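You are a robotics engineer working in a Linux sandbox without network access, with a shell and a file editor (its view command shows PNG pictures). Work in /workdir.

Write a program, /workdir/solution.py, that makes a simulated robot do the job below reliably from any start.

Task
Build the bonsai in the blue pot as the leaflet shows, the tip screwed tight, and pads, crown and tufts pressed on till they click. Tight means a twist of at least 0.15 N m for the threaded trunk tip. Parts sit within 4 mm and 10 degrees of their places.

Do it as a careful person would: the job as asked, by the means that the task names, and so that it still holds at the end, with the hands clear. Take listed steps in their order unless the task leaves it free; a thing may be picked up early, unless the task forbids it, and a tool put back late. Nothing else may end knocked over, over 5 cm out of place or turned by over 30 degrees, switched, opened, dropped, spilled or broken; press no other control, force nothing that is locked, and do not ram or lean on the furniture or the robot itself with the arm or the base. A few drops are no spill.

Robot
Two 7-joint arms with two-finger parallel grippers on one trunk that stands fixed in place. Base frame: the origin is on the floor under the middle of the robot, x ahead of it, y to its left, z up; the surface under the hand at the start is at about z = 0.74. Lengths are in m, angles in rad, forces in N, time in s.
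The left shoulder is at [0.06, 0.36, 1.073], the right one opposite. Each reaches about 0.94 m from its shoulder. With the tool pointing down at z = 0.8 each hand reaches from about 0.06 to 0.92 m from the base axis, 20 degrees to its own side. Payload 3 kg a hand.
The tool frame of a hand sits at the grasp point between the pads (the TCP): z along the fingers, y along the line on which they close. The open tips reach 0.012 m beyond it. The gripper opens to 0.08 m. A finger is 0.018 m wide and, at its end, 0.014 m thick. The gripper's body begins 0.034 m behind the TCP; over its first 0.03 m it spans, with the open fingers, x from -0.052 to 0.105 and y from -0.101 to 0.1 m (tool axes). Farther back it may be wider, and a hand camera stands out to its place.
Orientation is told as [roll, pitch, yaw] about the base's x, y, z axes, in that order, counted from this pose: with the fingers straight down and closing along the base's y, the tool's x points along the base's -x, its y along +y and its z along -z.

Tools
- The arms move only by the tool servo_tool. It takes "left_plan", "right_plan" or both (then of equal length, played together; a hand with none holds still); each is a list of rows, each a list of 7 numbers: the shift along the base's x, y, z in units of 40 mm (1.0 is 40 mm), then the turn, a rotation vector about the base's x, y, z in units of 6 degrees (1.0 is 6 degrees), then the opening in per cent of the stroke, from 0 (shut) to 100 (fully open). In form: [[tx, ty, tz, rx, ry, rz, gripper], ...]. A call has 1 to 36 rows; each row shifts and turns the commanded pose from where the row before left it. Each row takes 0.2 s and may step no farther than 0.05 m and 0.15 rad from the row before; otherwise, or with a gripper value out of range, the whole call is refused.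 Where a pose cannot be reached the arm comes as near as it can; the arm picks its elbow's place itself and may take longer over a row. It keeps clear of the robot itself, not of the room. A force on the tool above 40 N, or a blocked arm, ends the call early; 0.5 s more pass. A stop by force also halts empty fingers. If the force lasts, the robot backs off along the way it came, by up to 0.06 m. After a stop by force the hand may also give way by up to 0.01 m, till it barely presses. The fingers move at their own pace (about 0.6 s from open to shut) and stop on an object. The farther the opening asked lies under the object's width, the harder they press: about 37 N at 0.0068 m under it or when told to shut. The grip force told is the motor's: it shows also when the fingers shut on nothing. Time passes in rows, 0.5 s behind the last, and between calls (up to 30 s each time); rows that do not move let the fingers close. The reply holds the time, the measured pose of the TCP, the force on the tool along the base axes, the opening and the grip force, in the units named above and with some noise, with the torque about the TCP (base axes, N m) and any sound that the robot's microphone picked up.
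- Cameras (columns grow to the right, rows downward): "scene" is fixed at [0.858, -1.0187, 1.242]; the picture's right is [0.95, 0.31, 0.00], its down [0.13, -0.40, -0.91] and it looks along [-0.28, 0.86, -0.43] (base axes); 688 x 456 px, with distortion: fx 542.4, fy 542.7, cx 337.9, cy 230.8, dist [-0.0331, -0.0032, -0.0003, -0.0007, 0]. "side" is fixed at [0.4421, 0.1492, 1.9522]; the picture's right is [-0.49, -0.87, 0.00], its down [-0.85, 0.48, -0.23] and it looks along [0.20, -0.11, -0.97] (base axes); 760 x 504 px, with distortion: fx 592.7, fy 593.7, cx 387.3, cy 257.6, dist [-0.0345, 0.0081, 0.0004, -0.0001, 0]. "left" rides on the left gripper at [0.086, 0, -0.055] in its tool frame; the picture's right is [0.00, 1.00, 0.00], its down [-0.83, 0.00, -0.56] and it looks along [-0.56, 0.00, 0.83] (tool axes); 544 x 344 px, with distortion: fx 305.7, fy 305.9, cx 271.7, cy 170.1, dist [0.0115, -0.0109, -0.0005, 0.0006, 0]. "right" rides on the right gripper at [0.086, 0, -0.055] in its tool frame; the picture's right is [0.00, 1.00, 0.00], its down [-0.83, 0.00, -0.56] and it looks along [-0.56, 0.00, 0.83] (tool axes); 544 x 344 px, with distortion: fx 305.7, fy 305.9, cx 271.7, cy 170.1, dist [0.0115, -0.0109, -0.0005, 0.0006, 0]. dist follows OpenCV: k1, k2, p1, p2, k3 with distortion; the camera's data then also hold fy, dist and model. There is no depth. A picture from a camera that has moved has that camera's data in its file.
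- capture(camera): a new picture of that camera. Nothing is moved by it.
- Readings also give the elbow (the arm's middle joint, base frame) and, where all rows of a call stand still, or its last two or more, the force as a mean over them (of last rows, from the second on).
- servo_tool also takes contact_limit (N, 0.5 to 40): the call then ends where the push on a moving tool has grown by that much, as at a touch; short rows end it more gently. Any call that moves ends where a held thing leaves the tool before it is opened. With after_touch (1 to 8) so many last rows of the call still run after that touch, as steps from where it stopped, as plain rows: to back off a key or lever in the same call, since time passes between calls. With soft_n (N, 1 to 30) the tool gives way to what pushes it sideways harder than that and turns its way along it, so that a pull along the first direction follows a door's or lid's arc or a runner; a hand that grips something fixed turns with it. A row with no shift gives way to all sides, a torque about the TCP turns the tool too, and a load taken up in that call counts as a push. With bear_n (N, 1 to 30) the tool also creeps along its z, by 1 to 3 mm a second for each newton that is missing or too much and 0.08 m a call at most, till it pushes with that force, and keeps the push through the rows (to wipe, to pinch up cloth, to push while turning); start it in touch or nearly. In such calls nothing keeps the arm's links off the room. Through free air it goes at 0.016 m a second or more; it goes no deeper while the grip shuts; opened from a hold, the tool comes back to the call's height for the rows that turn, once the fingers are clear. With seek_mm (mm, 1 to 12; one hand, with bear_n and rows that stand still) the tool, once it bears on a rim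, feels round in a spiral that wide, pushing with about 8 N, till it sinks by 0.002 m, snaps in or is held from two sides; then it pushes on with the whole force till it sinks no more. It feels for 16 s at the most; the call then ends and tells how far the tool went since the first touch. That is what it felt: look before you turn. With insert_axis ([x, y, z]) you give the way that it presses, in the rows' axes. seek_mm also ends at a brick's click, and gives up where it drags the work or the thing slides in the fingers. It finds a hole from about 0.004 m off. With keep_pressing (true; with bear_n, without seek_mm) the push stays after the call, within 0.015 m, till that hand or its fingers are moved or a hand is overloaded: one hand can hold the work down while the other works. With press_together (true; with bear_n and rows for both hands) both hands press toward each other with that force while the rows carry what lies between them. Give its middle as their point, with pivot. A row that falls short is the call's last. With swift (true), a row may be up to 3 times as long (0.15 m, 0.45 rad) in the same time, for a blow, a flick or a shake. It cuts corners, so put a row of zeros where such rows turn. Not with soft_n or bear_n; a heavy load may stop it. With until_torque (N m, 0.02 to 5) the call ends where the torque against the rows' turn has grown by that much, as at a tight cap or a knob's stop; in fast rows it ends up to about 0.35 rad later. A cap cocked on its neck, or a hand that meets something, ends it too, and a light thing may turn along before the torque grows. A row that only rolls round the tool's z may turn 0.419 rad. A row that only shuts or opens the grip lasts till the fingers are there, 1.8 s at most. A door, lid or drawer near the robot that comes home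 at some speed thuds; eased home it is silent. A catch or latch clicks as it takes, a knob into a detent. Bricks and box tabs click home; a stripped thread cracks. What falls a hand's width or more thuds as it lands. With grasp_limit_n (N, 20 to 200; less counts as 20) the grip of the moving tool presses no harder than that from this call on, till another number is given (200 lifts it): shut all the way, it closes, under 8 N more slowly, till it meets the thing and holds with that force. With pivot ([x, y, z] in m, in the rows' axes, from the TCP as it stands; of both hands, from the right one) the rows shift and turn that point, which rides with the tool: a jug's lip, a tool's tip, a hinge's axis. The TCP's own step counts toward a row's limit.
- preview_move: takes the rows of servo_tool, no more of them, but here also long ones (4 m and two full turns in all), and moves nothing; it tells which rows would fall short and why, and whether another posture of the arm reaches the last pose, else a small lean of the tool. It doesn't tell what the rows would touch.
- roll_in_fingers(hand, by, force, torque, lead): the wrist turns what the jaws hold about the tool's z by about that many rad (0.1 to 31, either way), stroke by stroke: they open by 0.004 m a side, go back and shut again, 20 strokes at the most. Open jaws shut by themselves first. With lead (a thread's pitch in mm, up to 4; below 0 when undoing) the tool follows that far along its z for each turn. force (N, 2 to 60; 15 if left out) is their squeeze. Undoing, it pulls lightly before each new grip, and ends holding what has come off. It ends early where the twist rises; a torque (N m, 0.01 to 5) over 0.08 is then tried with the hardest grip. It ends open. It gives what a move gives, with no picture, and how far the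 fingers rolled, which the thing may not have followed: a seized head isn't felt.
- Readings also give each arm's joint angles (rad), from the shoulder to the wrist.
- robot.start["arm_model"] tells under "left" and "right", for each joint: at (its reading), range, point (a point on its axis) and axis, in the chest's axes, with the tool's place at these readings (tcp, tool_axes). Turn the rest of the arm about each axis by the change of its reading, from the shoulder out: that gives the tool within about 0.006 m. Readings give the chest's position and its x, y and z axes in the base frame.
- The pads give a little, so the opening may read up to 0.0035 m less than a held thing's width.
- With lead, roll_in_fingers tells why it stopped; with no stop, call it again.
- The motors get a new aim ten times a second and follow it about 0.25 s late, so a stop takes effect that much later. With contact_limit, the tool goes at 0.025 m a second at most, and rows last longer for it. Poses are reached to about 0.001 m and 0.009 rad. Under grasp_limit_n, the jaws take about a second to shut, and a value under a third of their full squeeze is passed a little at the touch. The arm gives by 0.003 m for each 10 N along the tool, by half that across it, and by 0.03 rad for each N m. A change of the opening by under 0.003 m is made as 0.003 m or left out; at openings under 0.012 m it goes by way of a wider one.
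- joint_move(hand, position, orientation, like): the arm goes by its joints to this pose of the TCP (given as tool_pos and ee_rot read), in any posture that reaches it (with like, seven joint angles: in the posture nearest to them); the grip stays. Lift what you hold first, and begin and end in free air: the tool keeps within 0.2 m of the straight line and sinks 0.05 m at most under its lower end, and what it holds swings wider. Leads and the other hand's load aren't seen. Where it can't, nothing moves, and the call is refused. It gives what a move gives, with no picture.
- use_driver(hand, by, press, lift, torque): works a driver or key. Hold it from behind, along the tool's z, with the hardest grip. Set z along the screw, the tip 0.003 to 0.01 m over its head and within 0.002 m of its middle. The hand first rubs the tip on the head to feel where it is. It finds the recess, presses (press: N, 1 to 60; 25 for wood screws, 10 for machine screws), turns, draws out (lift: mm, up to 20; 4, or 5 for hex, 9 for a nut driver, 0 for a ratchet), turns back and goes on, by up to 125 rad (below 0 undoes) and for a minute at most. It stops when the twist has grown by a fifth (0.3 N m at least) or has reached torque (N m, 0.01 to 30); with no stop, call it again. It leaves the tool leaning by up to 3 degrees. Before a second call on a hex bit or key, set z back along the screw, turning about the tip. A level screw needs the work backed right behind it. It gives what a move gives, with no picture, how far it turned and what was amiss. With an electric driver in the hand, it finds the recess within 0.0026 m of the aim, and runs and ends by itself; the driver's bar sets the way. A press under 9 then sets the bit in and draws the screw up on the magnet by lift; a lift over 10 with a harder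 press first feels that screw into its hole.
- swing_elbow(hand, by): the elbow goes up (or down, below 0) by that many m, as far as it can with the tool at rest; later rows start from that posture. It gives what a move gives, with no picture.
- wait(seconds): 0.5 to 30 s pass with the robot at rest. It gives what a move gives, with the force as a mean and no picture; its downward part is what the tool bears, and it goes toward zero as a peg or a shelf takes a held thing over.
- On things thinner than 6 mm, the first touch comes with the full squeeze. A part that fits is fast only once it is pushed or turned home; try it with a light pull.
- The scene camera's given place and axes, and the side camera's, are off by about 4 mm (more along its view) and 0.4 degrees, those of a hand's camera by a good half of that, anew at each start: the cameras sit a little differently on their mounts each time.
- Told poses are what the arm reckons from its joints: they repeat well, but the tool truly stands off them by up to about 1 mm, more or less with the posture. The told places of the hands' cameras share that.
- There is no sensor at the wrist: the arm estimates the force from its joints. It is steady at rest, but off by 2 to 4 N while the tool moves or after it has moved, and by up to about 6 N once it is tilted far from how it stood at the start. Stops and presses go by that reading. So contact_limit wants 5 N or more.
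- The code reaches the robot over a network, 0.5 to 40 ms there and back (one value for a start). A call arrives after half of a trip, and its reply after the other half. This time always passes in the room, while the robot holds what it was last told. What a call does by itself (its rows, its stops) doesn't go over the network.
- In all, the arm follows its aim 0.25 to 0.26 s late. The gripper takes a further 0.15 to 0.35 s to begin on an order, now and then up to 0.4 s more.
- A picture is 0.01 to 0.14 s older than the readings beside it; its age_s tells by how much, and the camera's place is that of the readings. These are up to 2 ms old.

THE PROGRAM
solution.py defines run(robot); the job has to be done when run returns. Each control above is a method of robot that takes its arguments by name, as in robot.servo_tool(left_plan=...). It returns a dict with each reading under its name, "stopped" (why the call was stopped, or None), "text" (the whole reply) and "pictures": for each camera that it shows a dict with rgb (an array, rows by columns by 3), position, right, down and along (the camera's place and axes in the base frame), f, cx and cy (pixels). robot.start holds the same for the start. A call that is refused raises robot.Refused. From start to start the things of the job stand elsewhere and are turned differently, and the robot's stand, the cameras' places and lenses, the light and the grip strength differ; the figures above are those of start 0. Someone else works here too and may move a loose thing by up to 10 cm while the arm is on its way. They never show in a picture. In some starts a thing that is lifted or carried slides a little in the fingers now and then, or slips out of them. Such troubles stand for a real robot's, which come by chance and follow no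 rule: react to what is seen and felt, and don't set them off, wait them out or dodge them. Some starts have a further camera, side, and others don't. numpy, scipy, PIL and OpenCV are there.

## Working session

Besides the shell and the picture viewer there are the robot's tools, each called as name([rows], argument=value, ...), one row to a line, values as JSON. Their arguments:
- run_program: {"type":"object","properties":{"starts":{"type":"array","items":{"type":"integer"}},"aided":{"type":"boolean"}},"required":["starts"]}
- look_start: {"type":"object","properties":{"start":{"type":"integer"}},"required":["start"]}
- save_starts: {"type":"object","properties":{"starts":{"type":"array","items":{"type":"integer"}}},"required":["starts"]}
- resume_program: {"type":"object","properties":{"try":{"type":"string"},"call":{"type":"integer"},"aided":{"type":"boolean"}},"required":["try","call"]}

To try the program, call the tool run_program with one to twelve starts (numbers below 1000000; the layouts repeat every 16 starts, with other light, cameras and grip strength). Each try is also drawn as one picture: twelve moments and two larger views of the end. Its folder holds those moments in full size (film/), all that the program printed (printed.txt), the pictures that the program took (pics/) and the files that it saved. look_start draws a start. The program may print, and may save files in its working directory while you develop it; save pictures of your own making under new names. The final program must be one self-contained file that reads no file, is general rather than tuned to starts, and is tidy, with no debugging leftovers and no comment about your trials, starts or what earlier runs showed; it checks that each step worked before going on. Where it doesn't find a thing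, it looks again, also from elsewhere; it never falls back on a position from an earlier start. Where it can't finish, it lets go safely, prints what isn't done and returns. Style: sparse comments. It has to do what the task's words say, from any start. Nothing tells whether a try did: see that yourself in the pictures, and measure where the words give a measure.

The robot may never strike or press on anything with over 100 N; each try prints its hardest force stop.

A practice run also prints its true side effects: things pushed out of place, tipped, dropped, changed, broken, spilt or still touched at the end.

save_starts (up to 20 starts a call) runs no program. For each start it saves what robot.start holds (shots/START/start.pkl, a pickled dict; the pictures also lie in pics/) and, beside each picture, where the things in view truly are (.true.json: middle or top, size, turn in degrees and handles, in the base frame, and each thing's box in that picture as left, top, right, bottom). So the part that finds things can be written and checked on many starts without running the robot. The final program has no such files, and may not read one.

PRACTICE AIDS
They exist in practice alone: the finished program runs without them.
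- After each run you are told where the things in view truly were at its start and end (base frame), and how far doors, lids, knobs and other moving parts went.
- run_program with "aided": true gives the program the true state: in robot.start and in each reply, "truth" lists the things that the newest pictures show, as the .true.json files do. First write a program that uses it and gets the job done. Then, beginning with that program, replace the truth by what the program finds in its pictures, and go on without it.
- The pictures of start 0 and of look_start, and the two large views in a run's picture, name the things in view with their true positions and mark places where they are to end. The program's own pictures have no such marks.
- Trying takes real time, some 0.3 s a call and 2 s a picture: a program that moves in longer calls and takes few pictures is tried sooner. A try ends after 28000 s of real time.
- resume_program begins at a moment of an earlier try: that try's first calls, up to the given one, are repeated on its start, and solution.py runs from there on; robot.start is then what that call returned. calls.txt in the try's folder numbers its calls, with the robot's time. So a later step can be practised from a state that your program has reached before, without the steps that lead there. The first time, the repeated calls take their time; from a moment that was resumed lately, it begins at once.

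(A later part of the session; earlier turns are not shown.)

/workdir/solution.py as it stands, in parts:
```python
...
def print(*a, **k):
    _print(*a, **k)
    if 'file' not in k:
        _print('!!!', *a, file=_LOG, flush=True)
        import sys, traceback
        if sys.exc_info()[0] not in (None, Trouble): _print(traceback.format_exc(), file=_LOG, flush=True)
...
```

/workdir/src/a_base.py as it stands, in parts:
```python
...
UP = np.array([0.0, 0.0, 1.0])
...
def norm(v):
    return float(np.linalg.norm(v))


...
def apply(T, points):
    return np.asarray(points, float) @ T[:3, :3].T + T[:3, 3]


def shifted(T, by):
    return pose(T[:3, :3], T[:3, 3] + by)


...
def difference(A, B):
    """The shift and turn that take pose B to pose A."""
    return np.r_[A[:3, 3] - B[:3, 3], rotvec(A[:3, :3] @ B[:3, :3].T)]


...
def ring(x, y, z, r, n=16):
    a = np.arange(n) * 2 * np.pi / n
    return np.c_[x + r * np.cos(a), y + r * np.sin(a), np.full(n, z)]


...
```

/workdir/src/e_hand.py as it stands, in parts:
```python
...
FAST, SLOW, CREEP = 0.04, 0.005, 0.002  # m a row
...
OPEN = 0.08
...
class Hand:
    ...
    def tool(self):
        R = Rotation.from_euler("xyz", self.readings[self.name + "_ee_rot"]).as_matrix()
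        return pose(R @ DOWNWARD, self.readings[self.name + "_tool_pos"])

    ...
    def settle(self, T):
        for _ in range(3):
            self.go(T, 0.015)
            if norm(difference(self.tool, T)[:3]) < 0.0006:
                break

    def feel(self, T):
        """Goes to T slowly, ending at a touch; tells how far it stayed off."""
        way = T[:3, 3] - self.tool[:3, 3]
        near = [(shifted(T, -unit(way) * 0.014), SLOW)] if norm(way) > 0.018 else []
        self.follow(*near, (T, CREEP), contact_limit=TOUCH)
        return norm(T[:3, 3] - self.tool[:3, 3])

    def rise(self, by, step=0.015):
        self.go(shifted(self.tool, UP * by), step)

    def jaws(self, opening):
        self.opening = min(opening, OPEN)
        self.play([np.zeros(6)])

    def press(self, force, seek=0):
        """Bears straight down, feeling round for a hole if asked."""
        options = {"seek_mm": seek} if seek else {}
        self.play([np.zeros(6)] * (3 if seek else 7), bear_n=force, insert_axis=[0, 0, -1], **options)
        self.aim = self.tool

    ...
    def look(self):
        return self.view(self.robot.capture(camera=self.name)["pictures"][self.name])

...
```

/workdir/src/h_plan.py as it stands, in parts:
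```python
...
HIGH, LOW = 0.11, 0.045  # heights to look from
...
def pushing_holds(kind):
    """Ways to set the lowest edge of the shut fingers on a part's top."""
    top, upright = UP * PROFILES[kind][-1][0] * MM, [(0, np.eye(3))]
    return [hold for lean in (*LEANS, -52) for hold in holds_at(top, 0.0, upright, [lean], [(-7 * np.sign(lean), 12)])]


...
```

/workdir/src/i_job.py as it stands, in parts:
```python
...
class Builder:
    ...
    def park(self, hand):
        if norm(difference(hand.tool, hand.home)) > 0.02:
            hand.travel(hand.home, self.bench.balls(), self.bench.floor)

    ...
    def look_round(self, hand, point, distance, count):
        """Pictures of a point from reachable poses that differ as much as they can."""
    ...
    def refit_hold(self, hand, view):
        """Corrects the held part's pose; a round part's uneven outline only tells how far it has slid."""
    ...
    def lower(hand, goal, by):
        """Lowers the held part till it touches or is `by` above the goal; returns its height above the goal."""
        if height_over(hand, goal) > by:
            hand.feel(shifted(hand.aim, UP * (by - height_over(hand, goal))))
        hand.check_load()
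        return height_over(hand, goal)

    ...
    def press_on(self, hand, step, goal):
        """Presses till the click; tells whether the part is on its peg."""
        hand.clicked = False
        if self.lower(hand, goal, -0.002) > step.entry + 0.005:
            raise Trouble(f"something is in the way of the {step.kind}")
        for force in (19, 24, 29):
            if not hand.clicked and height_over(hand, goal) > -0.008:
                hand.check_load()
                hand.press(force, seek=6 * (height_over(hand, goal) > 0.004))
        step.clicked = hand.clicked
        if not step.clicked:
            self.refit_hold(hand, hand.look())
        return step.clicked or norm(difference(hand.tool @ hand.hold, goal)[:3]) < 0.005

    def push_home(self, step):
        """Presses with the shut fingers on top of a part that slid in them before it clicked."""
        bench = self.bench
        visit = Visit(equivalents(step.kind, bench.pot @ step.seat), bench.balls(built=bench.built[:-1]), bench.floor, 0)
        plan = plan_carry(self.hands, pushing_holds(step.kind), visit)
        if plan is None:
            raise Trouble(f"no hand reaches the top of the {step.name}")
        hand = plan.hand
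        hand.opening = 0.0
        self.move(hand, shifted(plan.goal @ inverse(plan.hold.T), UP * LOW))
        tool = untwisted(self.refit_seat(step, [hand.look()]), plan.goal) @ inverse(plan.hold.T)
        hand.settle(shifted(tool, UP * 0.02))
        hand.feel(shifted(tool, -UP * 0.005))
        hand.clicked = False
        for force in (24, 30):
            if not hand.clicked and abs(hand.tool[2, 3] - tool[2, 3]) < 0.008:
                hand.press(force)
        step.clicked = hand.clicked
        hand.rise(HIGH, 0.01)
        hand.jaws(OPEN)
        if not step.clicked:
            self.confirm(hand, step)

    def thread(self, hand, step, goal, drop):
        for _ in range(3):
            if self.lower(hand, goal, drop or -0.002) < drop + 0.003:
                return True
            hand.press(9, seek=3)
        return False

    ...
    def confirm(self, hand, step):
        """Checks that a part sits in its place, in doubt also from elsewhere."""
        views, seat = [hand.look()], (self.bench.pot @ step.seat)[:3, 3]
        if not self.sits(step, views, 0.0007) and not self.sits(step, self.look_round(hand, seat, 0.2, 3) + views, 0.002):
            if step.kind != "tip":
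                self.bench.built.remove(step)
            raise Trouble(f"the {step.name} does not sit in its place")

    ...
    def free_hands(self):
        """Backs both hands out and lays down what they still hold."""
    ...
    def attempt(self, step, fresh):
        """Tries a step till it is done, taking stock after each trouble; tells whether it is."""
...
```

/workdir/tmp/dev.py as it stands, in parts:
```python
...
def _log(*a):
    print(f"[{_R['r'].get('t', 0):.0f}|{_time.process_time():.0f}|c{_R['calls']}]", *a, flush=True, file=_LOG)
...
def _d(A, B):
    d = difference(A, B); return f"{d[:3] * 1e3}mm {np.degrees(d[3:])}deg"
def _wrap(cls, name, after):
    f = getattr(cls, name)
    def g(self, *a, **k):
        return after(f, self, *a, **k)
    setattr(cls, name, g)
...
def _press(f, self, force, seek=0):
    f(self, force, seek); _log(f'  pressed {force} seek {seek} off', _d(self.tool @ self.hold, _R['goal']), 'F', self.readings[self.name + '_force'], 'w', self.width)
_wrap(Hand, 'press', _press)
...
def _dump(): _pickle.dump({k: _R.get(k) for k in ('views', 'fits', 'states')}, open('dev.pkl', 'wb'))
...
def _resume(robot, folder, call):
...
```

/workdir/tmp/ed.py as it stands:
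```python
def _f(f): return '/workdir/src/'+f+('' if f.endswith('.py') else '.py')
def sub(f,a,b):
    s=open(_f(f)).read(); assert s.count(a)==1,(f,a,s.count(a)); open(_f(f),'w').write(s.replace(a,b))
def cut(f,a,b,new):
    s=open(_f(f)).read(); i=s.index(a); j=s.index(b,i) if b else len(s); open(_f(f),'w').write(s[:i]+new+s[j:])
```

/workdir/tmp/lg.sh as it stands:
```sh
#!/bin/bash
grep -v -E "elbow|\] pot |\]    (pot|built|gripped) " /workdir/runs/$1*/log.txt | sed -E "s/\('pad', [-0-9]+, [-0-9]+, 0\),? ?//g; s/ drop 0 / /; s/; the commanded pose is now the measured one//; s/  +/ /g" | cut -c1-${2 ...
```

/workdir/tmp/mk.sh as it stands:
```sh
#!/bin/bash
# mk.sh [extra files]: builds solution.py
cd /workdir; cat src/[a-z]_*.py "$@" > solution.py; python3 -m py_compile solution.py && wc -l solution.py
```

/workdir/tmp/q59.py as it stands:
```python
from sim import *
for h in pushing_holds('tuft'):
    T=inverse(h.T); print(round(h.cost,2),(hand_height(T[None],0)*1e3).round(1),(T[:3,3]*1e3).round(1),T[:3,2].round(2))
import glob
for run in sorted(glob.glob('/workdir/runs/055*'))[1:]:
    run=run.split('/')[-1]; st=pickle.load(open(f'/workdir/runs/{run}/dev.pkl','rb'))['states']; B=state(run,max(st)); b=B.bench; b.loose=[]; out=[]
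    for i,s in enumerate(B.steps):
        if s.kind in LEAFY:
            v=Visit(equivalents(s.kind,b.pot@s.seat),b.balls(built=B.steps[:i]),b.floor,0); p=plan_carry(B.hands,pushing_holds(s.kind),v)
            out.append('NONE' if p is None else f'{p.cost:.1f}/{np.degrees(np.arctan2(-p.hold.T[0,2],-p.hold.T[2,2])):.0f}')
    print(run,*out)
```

```bash
cd /workdir/tmp; sed -i 's/\[(-7 \* np.sign(lean), 12)\]/[(8 * np.sign(lean), 12)]/' ../src/h_plan.py; python3 q59.py | head -13; cat > x2.py <<'E'
def run(robot):
    B=_resume(robot,'055_start132',313); b=B.bench
    try:
        n=len(b.built)
        for s in B.steps[n:n+2]:
            if not B.attempt(s,True): break
        B.free_hands()
        for h in B.hands: B.park(h)
        B.look_round(B.hands[0],apply(b.pot,UP*.05),.25,1)
    finally: _dump()
E
cat >> dev.py <<'E'
def _ph(f, self, step):
    _log('>> push_home', step.name); f(self, step); _log('   pushed', step.clicked)
_wrap(Builder, 'push_home', _ph)
E
sed -i "s/_d(self.tool @ self.hold, _R\['goal'\]), 'F'/_d(self.tool @ self.hold if self.part else self.tool, _R['goal']), 'F'/" dev.py; cd ..; bash tmp/mk.sh tmp/dev.py tmp/x2.py
```

```text
0.79 [21.4] [ 0.   0.  33.4] [ 0.  0. -1.]
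1.62 [21.] [-4.6  0.  35.1] [-0.26  0.   -0.97]
1.62 [21.] [ 4.6  0.  35.1] [ 0.26  0.   -0.97]
1.77 [20.7] [-1.4  0.  35.8] [-0.47  0.   -0.88]
1.77 [20.7] [ 1.4  0.  35.8] [ 0.47  0.   -0.88]
1.91 [20.4] [ 1.8  0.  35.7] [-0.66  0.   -0.75]
2.04 [20.2] [ 4.5  0.  35.1] [-0.79  0.   -0.62]
055_start127 0.8/-0 0.8/-0 0.9/-0 0.9/-0 0.9/-0 0.9/-0 0.9/-0 0.8/-0 0.8/-0 0.8/-0 0.8/-0
055_start128 0.8/-0 0.8/-0 0.9/-0 0.8/-0 0.8/-0 0.8/-0 0.8/-0 0.8/-0 0.8/-0 0.8/-0 0.8/-0
055_start129 0.8/-0 0.8/-0 0.9/-0 0.8/-0 0.8/-0 0.8/-0 0.8/-0 0.8/-0 0.8/-0 0.8/-0 0.8/-0
055_start130 0.8/-0 0.8/-0 0.9/-0 0.9/-0 0.8/-0 0.8/-0 1.7/-15 1.7/-15 0.8/-0 0.8/-0 0.9/-0
055_start131 0.8/-0 0.8/-0 0.9/-0 0.9/-0 0.9/-0 0.8/-0 0.8/-0 1.0/-0 0.8/-0 0.8/-0 0.8/-0
055_start132 0.8/-0 0.8/-0 0.9/-0 0.9/-0 0.8/-0 1.1/-0 1.7/-15 1.1/-0 0.8/-0 0.8/-0 0.8/-0
2608 solution.py
```

resume_program(try="055_start132", call=313)

```text
start 132: the program ran to its end; ended at 752 s after 73 calls; force stops 0; side effects: none; picture: runs/056_start132/film.png
truly, at the start (base frame, m): glazed pot middle [0.745, 0.07, 0.839], turned -90.0 degrees; large rock middle [0.597, 0.145, 0.76], turned -84.0 degrees; medium rock middle [0.55, 0.09, 0.755], turned 71.0 degrees; small rock middle [0.639, -0.031, 0.753], turned -148.0 degrees; thickest trunk section middle [0.615, 0.348, 0.768], turned -178.0 degrees; thick trunk section middle [0.578, 0.54, 0.755], turned -3.0 degrees; medium trunk section middle [0.649, 0.233, 0.764], turned 179.0 degrees; thin trunk section middle [0.843, 0.405, 0.759], turned 83.0 degrees; thinnest trunk section middle [0.736, 0.533, 0.759], turned -144.0 degrees; blossom tuft middle [0.524, 0.167, 0.75], turned -66.0 degrees; blossom tuft middle [0.6, 0.029,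 0.75], turned -100.0 degrees; foliage pad middle [0.539, -0.14, 0.75], turned 178.0 degrees; foliage pad middle [0.555, -0.054, 0.75], turned 125.0 degrees; foliage pad middle [0.667, -0.338, 0.75], turned -67.0 degrees; foliage pad middle [0.914, -0.23, 0.75], turned -69.0 degrees; foliage pad middle [0.835, -0.11, 0.75], turned -94.0 degrees
truly, at the end (base frame, m): glazed pot middle [0.704, 0.074, 0.839], turned -91.0 degrees; large rock middle [0.67, 0.01, 0.797], turned -69.0 degrees; medium rock middle [0.731, 0.001, 0.792], turned -17.0 degrees; small rock middle [0.669, 0.146, 0.79], turned -126.0 degrees; thickest trunk section middle [0.615, 0.348, 0.768], turned -178.0 degrees; thick trunk section middle [0.578, 0.54, 0.755], turned -3.0 degrees; medium trunk section middle [0.649, 0.233, 0.764], turned 179.0 degrees; thin trunk section middle [0.543, -0.208, 0.759], turned 0.0 degrees; thinnest trunk section middle [0.736, 0.533, 0.759], turned -144.0 degrees; blossom tuft middle [0.665, 0.11, 0.796], turned -167.0 degrees; blossom tuft middle [0.664, 0.05, 0.796], turned -69.0 degrees; foliage pad middle [0.539, -0.14, 0.75], turned 178.0 degrees; foliage pad middle [0.555, -0.054, 0.75], turned 125.0 degrees; foliage pad middle [0.667, -0.338, 0.75], turned -67.0 degrees; foliage pad middle [0.914, -0.23, 0.75], turned -69.0 degrees; foliage pad middle [0.835, -0.11, 0.75], turned -94.0 degrees
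```

```bash
cd /workdir; cut -c1-220 runs/056_start132/log.txt
```

```text
[618|1|c313] == 3 tuft
[618|5|c313] plan tuft left cost 0.90 lean -0 w 28 at [0.  0.  7.5] drop 0 from [520.   12.5 756.9] z[0.0, 0.0, -1.0] h140.0 to [665.7  49.8 803.2] z[0.0, 0.0, -1.0] h-120.0
[632|5|c316]     elbow 2 right [0.18, -0.96, -0.51, 2.75, -0.43, 1.31, -0.01] [-0.3, -0.85, -0.1, 2.77, -0.09, 1.22, -0.34]
[639|5|c320]     elbow 3 left [0.25, 0.42, 0.4, 2.12, -0.26, 0.65, 0.13] [0.24, 0.42, 0.4, 2.12, -0.26, 0.65, 0.13]
[639|5|c321]    part [1] [ 0.  -0.7  0. ]mm [-0. -0.  0.]deg share 0.98 n57 last 0.98 n57
[640|5|c323]    part [1, 2] [-0.3  0.3 -0. ]mm [-0. -0.  0.]deg share 0.99 n136 last 1.00 n79
[650|5|c331]   took tuft w 0.0262 grip 21.9
[654|6|c333]    held [3] [ 0.4  0.2 -1.1]mm [ 0. -0. -0.]deg share 1.00 n61 last 1.00 n61
[654|6|c333]    pot [3] [ 1.  -0.3  0.7]mm [ 0.  0. -0.]deg share 0.95 n633 last 0.95 n633
[656|6|c336]    held [4] [ 0.8  0.3 -1.2]mm [ 0.  -0.3 -0. ]deg share 0.97 n61 last 0.97 n61
[656|6|c336]    pot [3, 4] [-0.   0.1  0.8]mm [0. 0. 0.]deg share 0.96 n1309 last 0.95 n675
[660|6|c338]   lowered to 5.2 (asked -2) off [-0.4 -0.4  5.2]mm [-0.2  0.2  0.1]deg F [0.2, 0.8, 1.3] w 0.0262
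[660|6|c339]     left stopped: stopped in row 3 (left hand): it sank and bears again, or is held from two sides; the commanded pose is now the measured one | heard snap F [-2.0, 0.4, -1.5] w 0.0262 z 0.8023 [(' first tou
[667|6|c339]   pressed 19 seek 6 off [-1.7 -0.7 -1.6]mm [ 0.1 -0.7 -0. ]deg F [-2.0, 0.4, -1.5] w 0.0262
[670|6|c341] == 4 tuft
[670|9|c341] plan tuft left cost 0.90 lean -0 w 28 at [0.  0.  7.5] drop 0 from [522.5 165.  756.9] z[0.0, 0.0, -1.0] h-150.0 to [667.3 109.6 803.2] z[-0.0, 0.0, -1.0] h120.0
[676|9|c344]    part [5] [1.4 0.8 0. ]mm [-0.  0. -0.]deg share 1.00 n57 last 1.00 n57
[678|9|c347]    part [5, 6] [-0.1  0.1  0. ]mm [-0. -0. -0.]deg share 1.00 n137 last 1.00 n80
[687|10|c354]   took tuft w 0.0262 grip 21.4
[693|10|c358]     elbow 3 left [0.07, 0.52, 0.36, 1.77, -0.23, 0.89, -0.51] [0.07, 0.52, 0.36, 1.77, -0.23, 0.89, -0.52]
[693|10|c359]    held [7] [ 1.3  0.4 -2.1]mm [ 0.  -0.2  0. ]deg share 1.00 n60 last 1.00 n60
[693|10|c359]    pot [7] [-0.8  0.2  0.5]mm [ 0.  -0.  -0.3]deg share 0.84 n599 last 0.84 n599
[695|10|c361]    held [8] [ 0.4 -0.  -0.8]mm [-0. -0.  0.]deg share 0.95 n62 last 0.95 n62
[695|10|c361]    pot [7, 8] [-0.1  0.1  1. ]mm [ 0.  -0.1 -0.1]deg share 0.89 n1247 last 0.93 n650
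[698|10|c363]   lowered to 9.9 (asked -2) off [0.4 0.3 9.9]mm [-0.2  0.1 -0.2]deg F [0.7, 0.8, 1.5] w 0.0262
[698|10|c364]     left stopped: stopped in row 3 (left hand): it sank and bears again, or is held from two sides; the commanded pose is now the measured one | heard None F [2.5, 2.0, 3.5] w 0.026 z 0.8048 [(' first touch
[708|10|c364]   pressed 19 seek 6 off [-0.6 -0.5  3. ]mm [0.8 0.3 0.4]deg F [2.5, 2.0, 3.5] w 0.026
[710|10|c365]   pressed 24 seek 0 off [-0.5 -0.6  2.8]mm [0.8 0.3 0.5]deg F [-6.9, 6.1, 23.7] w 0.026
[712|10|c366]   pressed 29 seek 0 off [-0.5 -0.8  2.1]mm [0.8 0.1 0.5]deg F [-9.6, 7.3, 29.6] w 0.026
[712|10|c367]    held [9] [-1.2  0.1 -1.4]mm [0.  0.3 0. ]deg share 0.73 n60 last 0.73 n60
[716|10|c369] >> push_home tuft
[724|10|c373]    pot [10] [-0.5 -0.1  0.5]mm [-0.  -0.   0.4]deg share 0.91 n579 last 0.91 n579
[731|10|c378]   pressed 24 seek 0 off [ 1.5 -0.2 35.5]mm [-155.8   90.1   -1. ]deg F [-4.2, 4.8, 24.5] w 0.0
[733|10|c379]   pressed 30 seek 0 off [ 1.8 -0.5 35.4]mm [-155.8   90.1   -1.2]deg F [-4.9, 4.9, 29.8] w 0.0
[733|10|c380]     left stopped: None | heard snap F [0.1, 1.2, 0.8] w 0.0 z 0.9169 []
[737|10|c381] >> confirm 
[737|10|c382]    pot [11] [ 0.2 -0.1  1.1]mm [-0.1 -0.1  0.1]deg share 0.90 n580 last 0.90 n580
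[737|10|c382]    built [11] [ 0.1  0.1 -0.3]mm [-0.  0.  0.]deg share 0.98 n51 last 0.98 n51
[737|10|c382]    pushed False
```

```bash
cd /workdir/tmp; python3 - <<'E'
from ed import *
cut('i_job','''        hand.settle(shifted(tool, UP * 0.02))
        hand.feel(shifted(tool, -UP * 0.005))''','''    def thread(self''','''        hand.clicked = False
        for aside in ring(0, 0, 0, 0.0015, 4):
            if not hand.clicked:
                hand.settle(shifted(tool, aside + UP * 0.015))
                hand.feel(shifted(tool, aside - UP * 0.005))
                if abs(hand.tool[2, 3] - tool[2, 3]) < 0.008:
                    hand.press(30)
                hand.rise(0.015, SLOW)
        step.clicked = hand.clicked
        hand.rise(HIGH)
        hand.jaws(OPEN)
        if not step.clicked:
            self.confirm(hand, step)

''')
sub('i_job','''Presses with the shut fingers on top of a part that slid in them before it clicked.''','''Presses with the shut fingers round the top of a part that is on its peg but has not clicked.''')
E
cat > x2.py <<'E'
def run(robot):
    B=_resume(robot,'047_start120',449); b=B.bench
    def weak(self, hand, step, goal):
        hand.clicked=False
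        for _ in range(1):
            if self.lower(hand, goal, -0.002) > .004: hand.press(9, seek=6)
        step.clicked = hand.clicked
        if not step.clicked: self.refit_hold(hand, hand.look())
        _log('weak', step.clicked, _d(hand.tool @ hand.hold, goal))
        return step.clicked or norm(difference(hand.tool @ hand.hold, goal)[:3]) < 0.005
    Builder.press_on=weak
    try:
        n=len(b.built)
        for s in B.steps[n:]:
            if not B.attempt(s,True): break
        B.free_hands()
        for h in B.hands: B.park(h)
        B.look_round(B.hands[0],apply(b.pot,UP*.1),.3,1)
    finally: _dump()
E
cd ..; bash tmp/mk.sh tmp/dev.py tmp/x2.py
```

```text
2619 solution.py
```

resume_program(try="047_start120", call=449)

```text
start 120: the program ran to its end; ended at 1302 s after 238 calls; force stops 0; side effects: none; picture: runs/057_start120/film.png
truly, at the start (base frame, m): glazed pot middle [0.591, -0.021, 0.839], turned -82.0 degrees; large rock middle [0.406, -0.022, 0.76], turned -90.0 degrees; medium rock middle [0.35, 0.11, 0.755], turned -67.0 degrees; small rock middle [0.775, -0.316, 0.753], turned 42.0 degrees; thickest trunk section middle [0.383, 0.336, 0.761], turned 146.0 degrees; thick trunk section middle [0.403, 0.527, 0.755], turned 119.0 degrees; medium trunk section middle [0.491, 0.195, 0.767], turned 62.0 degrees; thin trunk section middle [0.549, 0.401, 0.768], turned 116.0 degrees; thinnest trunk section middle [0.712, -0.021, 0.759], turned 96.0 degrees; blossom tuft middle [0.443, 0.098, 0.75], turned -75.0 degrees; blossom tuft middle [0.381, -0.11, 0.75], turned 72.0 degrees; foliage pad middle [0.47, -0.278, 0.75], turned -78.0 degrees; foliage pad middle [0.489, -0.453, 0.75], turned 149.0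 degrees; foliage pad middle [0.407, -0.359, 0.75], turned 90.0 degrees; foliage pad middle [0.489, -0.204, 0.75], turned -93.0 degrees; foliage pad middle [0.448, -0.117, 0.75], turned -150.0 degrees
truly, at the end (base frame, m): glazed pot middle [0.592, -0.024, 0.839], turned -83.0 degrees; large rock middle [0.567, -0.092, 0.797], turned -18.0 degrees; medium rock middle [0.629, -0.095, 0.792], turned -148.0 degrees; small rock middle [0.548, 0.044, 0.79], turned 79.0 degrees; thickest trunk section middle [0.605, 0.031, 0.817], turned -83.0 degrees; thick trunk section middle [0.619, -0.057, 0.843], turned -82.0 degrees; medium trunk section middle [0.637, -0.008, 0.869], turned -82.0 degrees; thin trunk section middle [0.606, 0.008, 0.895], turned -82.0 degrees; thinnest trunk section middle [0.608, -0.034, 0.921], turned -83.0 degrees; blossom tuft middle [0.555, -0.053, 0.796], turned -116.0 degrees; blossom tuft middle [0.548, 0.007, 0.796], turned 12.0 degrees; foliage pad middle [0.684, -0.03, 0.888], turned -18.0 degrees; foliage pad middle [0.605, -0.067, 0.94], turned -151.0 degrees; foliage pad middle [0.591, 0.04, 0.914], turned 131.0 degrees; foliage pad middle [0.599, -0.12, 0.862], turned 97.0 degrees; foliage pad middle [0.629, 0.077, 0.836], turned 129.0 degrees
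```

```bash
cd /workdir; bash tmp/lg.sh 057 170 | grep -v -E "\] (part|held|plan|took)"
```

```text
[898|1|c449] == 13 pad on the yellow section
[928|4|c465] lowered to 0.5 (asked -2) off [-0.6 0.7 0.5]mm [ 0.2 0.1 -0.1]deg F [-2.2, 0.3, 3.5] w 0.0483
[928|4|c466] weak False [-0.6 0.7 0.5]mm [ 0.2 0.1 -0.1]deg
[931|4|c468] >> push_home pad on the yellow section
[945|5|c476] right stopped: None | heard snap F [-7.7, -2.6, 30.4] w 0.0 z 0.8841 []
[947|5|c476] pressed 30 seek 0 off [ 1.6 0.8 32. ]mm [-76.1 162.8 -0.3]deg F [-7.7, -2.6, 30.4] w 0.0
[952|5|c479] pushed True
[952|5|c479] == 14 pad on the yellow section
[984|8|c501] lowered to 8.6 (asked -2) off [-0.4 -0.2 8.6]mm [-0.1 -0.1 0.1]deg F [0.0, 0.2, 2.7] w 0.0486
[984|8|c502] right stopped: stopped in row 3 (right hand): it sank and bears again, or is held from two sides | heard None F [-1.3, 1.5, 5.9] w 0.0486 z 0.8698 [(' first 
[989|8|c502] pressed 9 seek 6 off [-0.1 -2.3 4. ]mm [ 0.1 -0.5 0.1]deg F [-1.3, 1.5, 5.9] w 0.0486
[989|8|c503] weak False [ 4.2 -3. 3.3]mm [0.6 2.3 0.1]deg
[1000|9|c512] lowered to 8.8 (asked -2) off [0.3 0.1 8.8]mm [-0.2 0.2 0. ]deg F [0.4, 0.2, 1.4] w 0.0486
[1000|9|c513] right stopped: stopped in row 3 (right hand): it sank and bears again, or is held from two sides | heard None F [-1.4, -0.4, 2.3] w 0.0486 z 0.8659 [(' firs
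[1004|9|c513] pressed 9 seek 6 off [ 2.7 -0.2 -0.2]mm [ 0. -1.1 -0.1]deg F [-1.4, -0.4, 2.3] w 0.0486
[1004|9|c514] weak False [ 2.7 -0.2 -0.2]mm [ 0. -1.1 -0.1]deg
[1007|9|c516] >> push_home pad on the yellow section
[1014|9|c523] right stopped: None | heard snap F [-10.1, -6.9, 30.5] w 0.0 z 0.8842 []
[1016|9|c523] pressed 30 seek 0 off [ 2.4 0.5 32.6]mm [ 61.4 169. 0.5]deg F [-10.1, -6.9, 30.5] w 0.0
[1021|9|c526] pushed True
[1021|9|c526] == 15 pad on the blue section
[1046|11|c542] lowered to 0.1 (asked -2) off [ 0.2 -0.1 0.1]mm [ 0.1 0.2 -0. ]deg F [-0.6, 0.8, 6.8] w 0.049
[1046|11|c543] weak False [ 0.2 -0.1 0.1]mm [ 0.1 0.2 -0. ]deg
[1049|11|c545] >> push_home pad on the blue section
[1067|11|c555] left stopped: None | heard snap F [-3.3, 5.8, 30.2] w 0.0 z 0.9099 []
[1069|11|c555] pressed 30 seek 0 off [ 5. 2. 31.7]mm [179.9 -0.3 1.1]deg F [-3.3, 5.8, 30.2] w 0.0
[1074|11|c558] pushed True
[1074|11|c558] == 16 pad on the blue section
[1106|13|c579] lowered to 7.7 (asked -2) off [0.2 0.5 7.7]mm [ 0.1 -0.1 -0.3]deg F [1.0, -1.5, 0.6] w 0.0483
[1106|13|c580] right stopped: stopped in row 3 (right hand): it sank and bears again, or is held from two sides | heard None F [0.6, -1.2, 2.4] w 0.0483 z 0.8926 [(' firs
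[1109|13|c580] pressed 9 seek 6 off [-0.5 0.2 1.2]mm [ 0.1 -0.1 -0.2]deg F [0.6, -1.2, 2.4] w 0.0483
[1109|13|c581] weak False [-0.5 0.2 1.2]mm [ 0.1 -0.1 -0.2]deg
[1112|13|c583] >> push_home pad on the blue section
[1128|13|c590] left stopped: None | heard snap F [-4.1, 3.7, 30.1] w 0.0 z 0.9099 []
[1129|13|c590] pressed 30 seek 0 off [ 4.7 -1.5 32.3]mm [-103.1 147.2 -0.8]deg F [-4.1, 3.7, 30.1] w 0.0
[1134|14|c593] pushed True
[1134|14|c593] == 17 pad on the white section
[1166|17|c611] lowered to 1.5 (asked -2) off [-0.1 -0.1 1.5]mm [-0.1 -0.1 0.4]deg F [-1.8, -1.5, 6.4] w 0.049
[1166|17|c612] weak False [-0.1 -0.1 1.5]mm [-0.1 -0.1 0.4]deg
[1170|17|c614] >> push_home pad on the white section
[1189|17|c623] left stopped: None | heard snap F [-11.4, 5.3, 30.5] w 0.0 z 0.9364 []
[1191|17|c623] pressed 30 seek 0 off [ 0.6 -0.5 33.2]mm [115.7 137.6 -0.2]deg F [-11.4, 5.3, 30.5] w 0.0
[1196|17|c626] pushed True
[1196|17|c626] == 18 pad on the orange section
[1226|18|c643] lowered to 1.2 (asked -2) off [-0.1 -0.1 1.2]mm [ 0.3 -0.2 -0.1]deg F [-1.3, -3.7, 7.7] w 0.0486
[1226|18|c644] weak False [-0.1 -0.1 1.2]mm [ 0.3 -0.2 -0.1]deg
[1229|18|c646] >> push_home pad on the orange section
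[1247|19|c656] left stopped: None | heard snap F [-11.3, 6.0, 30.2] w 0.0 z 0.9622 []
[1249|19|c656] pressed 30 seek 0 off [ 1. -0.9 32.5]mm [-147.4 103.2 -0.5]deg F [-11.3, 6.0, 30.2] w 0.0
[1253|19|c659] pushed True
[1253|19|c659] == 19 crown on the tip
[1286|20|c681] lowered to 7.0 (asked -2) off [-0.1 -0.4 7. ]mm [ 0.1 0. -0. ]deg F [0.9, -1.2, 1.8] w 0.0551
[1286|20|c682] right stopped: stopped in row 3 (right hand): it sank and bears again, or is held from two sides | heard snap F [-0.9, -2.3, 3.4] w 0.0551 z 0.9709 [(' fir
[1288|20|c682] pressed 9 seek 6 off [-0. -1.2 -0.2]mm [ 0.1 -0.1 -0. ]deg F [-0.9, -2.3, 3.4] w 0.0551
[1288|20|c682] weak True [-0. -1.2 -0.2]mm [ 0.1 -0.1 -0. ]deg
```

```bash
cd /workdir; bash tmp/mk.sh; awk 'length>120{print FILENAME":"FNR": "length}' src/*.py | wc -l; awk 'length>120{print FILENAME":"FNR": "$0}' src/*.py; python3 - <<'E'
import ast,re,collections
s=open('/workdir/solution.py').read(); t=ast.parse(s)
names=collections.Counter(re.findall(r'[A-Za-z_]\w*',s))
defs=set()
for n in ast.walk(t):
    if isinstance(n,(ast.FunctionDef,ast.ClassDef)): defs.add(n.name)
    if isinstance(n,ast.Name) and isinstance(n.ctx,ast.Store): defs.add(n.id)
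    if isinstance(n,ast.Attribute) and isinstance(n.ctx,ast.Store): defs.add(n.attr)
    if isinstance(n,ast.alias): defs.add(n.asname or n.name)
print('once:',[d for d in defs if names[d]==1])
for f in ast.walk(t):
    if isinstance(f,ast.FunctionDef):
        st={n.id for n in ast.walk(f) if isinstance(n,ast.Name) and isinstance(n.ctx,ast.Store)}|{a.arg for a in f.args.args}
        ld={n.id for n in ast.walk(f) if isinstance(n,ast.Name) and isinstance(n.ctx,ast.Load)}
        u=st-ld-{'_','self'}
        if u: print(f.name,u)
E
grep -l -i "crack" runs/*/log.txt | head; grep -h -o "heard [a-z ,;]*" runs/0[45]*/log.txt | sort | uniq -c; sed -n 283,300p src/i_job.py
```

```text
2439 solution.py
23
src/c_view.py:26:     "board": lambda view, r, b, v: ramp(np.abs(r - 0.2), 0.2, 0.14) * ramp(np.abs(b + 0.4), 0.28, 0.22) * ramp(v, 0.5, 0.65),
src/d_arm.py:63: FOREARM = [(0, 0), (0.25, 0), (0.5, 0), (0.75, 0), (0, 0.07), (0.17, 0.07), (0.35, 0.05)]  # share of its length, m inward
src/e_hand.py:143:         """The cost of coming down on each pose from `top` above it: tight room, strained joints and a far reach count."""
src/e_hand.py:169:         return balls_at(apply(self.tool, [[0, s * (self.width / 2 + 0.007), 0.012] for s in (-1, 1)]) - UP * 0.003, 0.004)
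src/e_hand.py:173:         return np.minimum(ball_gap(links, balls[balls[:, 2] > floor + 0.03]), links[..., 2].min(1) - floor - 0.09) - 0.005
src/g_bench.py:56:         colours = grid.fuse(views, self.masks(views, self.pot_bodies()), self.floor + 0.014, "leaf", "tuft", "stone", "bark")
src/g_bench.py:68:             if not any(self.on_board(p[:2], 0.002) for p in outline[::2]) and ball_gap([outline], self.fixtures)[0] > -0.002:
src/g_bench.py:119:             balls += [balls_at(spaced([p, p + corners[3] - corners[0]], 0.013), 0.003) for p in spaced(corners[:2], 0.013)]
src/g_bench.py:195:             merit = np.minimum(least, 0.1 if part.tumbled else 0.05) - 0.1 * (np.linalg.norm(places - near, axis=1) + under_tree)
src/h_plan.py:33:         yield Hold(cost + abs(lean) / 90 + (abs(x) + z - 2.5) / 12, pose(R, np.array([x, 0, z]) * MM - R @ point), width)
src/h_plan.py:110:         options = [hold for hold in options if hand_height(inverse(hold.T)[None], hold.width + PLAY_TO_PICK)[0] > 0.0015]
src/h_plan.py:204:     for first, (giver, taker) in product(sorted(holds(kind), key=lambda hold: hold.cost - 3 * hold.T[2, 2]), (hands, hands[::-1])):
src/i_job.py:5: SURVEY = [(0.40, 0.42, -22), (0.58, 0.42, -18), (0.62, 0.42, 12), (0.62, 0.24, 12), (0.62, 0.08, -15), (0.40, 0.10, -22)]
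src/i_job.py:69:             pot = fit_pose(model, pot, views, doubt(0.005, 0.003, 0.003, 0.05), (8, 8, 6, 4, 3, 2), hidden, mounts, fingers).T
src/i_job.py:151:         starts = [pot @ step.place @ pose(yawed(yaw)) for yaw in (0, -0.05, 0.05)] if step.kind in SECTIONS else [pot @ step.seat]
src/i_job.py:169:         spread = [0.003, 0.001, 0.003, 0.02, 0.08, 0.02] if kind in SECTIONS else [0.003, 0.001, 0.003, 0.01, 0.05, 0.01]
src/i_job.py:216:         """Whether, with the pot there, a part can be picked up, or a seat be reached at that cost and with that margin."""
src/i_job.py:421:         """Shifts the pot, not far from its home, where it bars a part or has a seat out of reach or, if fussy, nearly so."""
src/i_job.py:431:         for radii, limit, margin in demands + [((), FEASIBLE, 0), (POT_SHIFTS, FEASIBLE, SEAT_MARGIN), (POT_SHIFTS, FEASIBLE, 0)]:
src/i_job.py:456:             part, plan = next(((part, plan) for part in parts for plan in [self.plan(part, step)] if plan), (None, None))
src/i_job.py:475:             if not hand.clears(shifted(goal @ inverse(hand.hold), UP * (plan.hold.drop + 0.002)), bench.balls(), bench.floor):
src/i_job.py:522:         visit = Visit(equivalents(step.kind, bench.pot @ step.seat), bench.balls(built=bench.built[:-1]), bench.floor, 0)
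src/i_job.py:650:         if not self.sits(step, views, 0.0007) and not self.sits(step, self.look_round(hand, seat, 0.2, 3) + views, 0.002):
once: ['at_height']
stone_colour {'view'}
fit_pose {'mount'}
fuse {'layer'}
thread {'step'}
    234 heard 
    413 heard snap 
     15 heard thud 
        """Sets the held part down wherever the hand can."""
        bench, part, regions = self.bench, hand.part, (STAGE, (0.55, 0.4 * hand.side))
        spots = np.vstack([bench.free_spots(part, tilt, near) for near, tilt in product(regions, tilts)])
        costs = hand.rate(spots @ inverse(hand.hold), hand.width + 0.01, bench.balls(), bench.floor, LOW)
        if np.isinf(costs).all():
            raise Trouble(f"no spot to lay the {part.kind} down")
        self.set_down(hand, spots[costs.argmin()])
        part.sure = False

    def hand_over(self, giver, plan):
        """Passes the held part to the other hand in mid-air."""
        bench, part, taker, hold = self.bench, giver.part, plan.hand, plan.hold
        self.refit_hold(giver, giver.look())
        self.move(giver, plan.start @ inverse(giver.hold))
        tool, taker.opening = giver.tool @ giver.hold @ inverse(hold.T), hold.width + PLAY_TO_PICK + 0.003
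        taker.travel(backed(tool, APART), np.vstack([bench.balls(), giver.bulk(giver.tool)]), bench.floor)
        try:
            taker.settle(backed(tool, 0.03))
```

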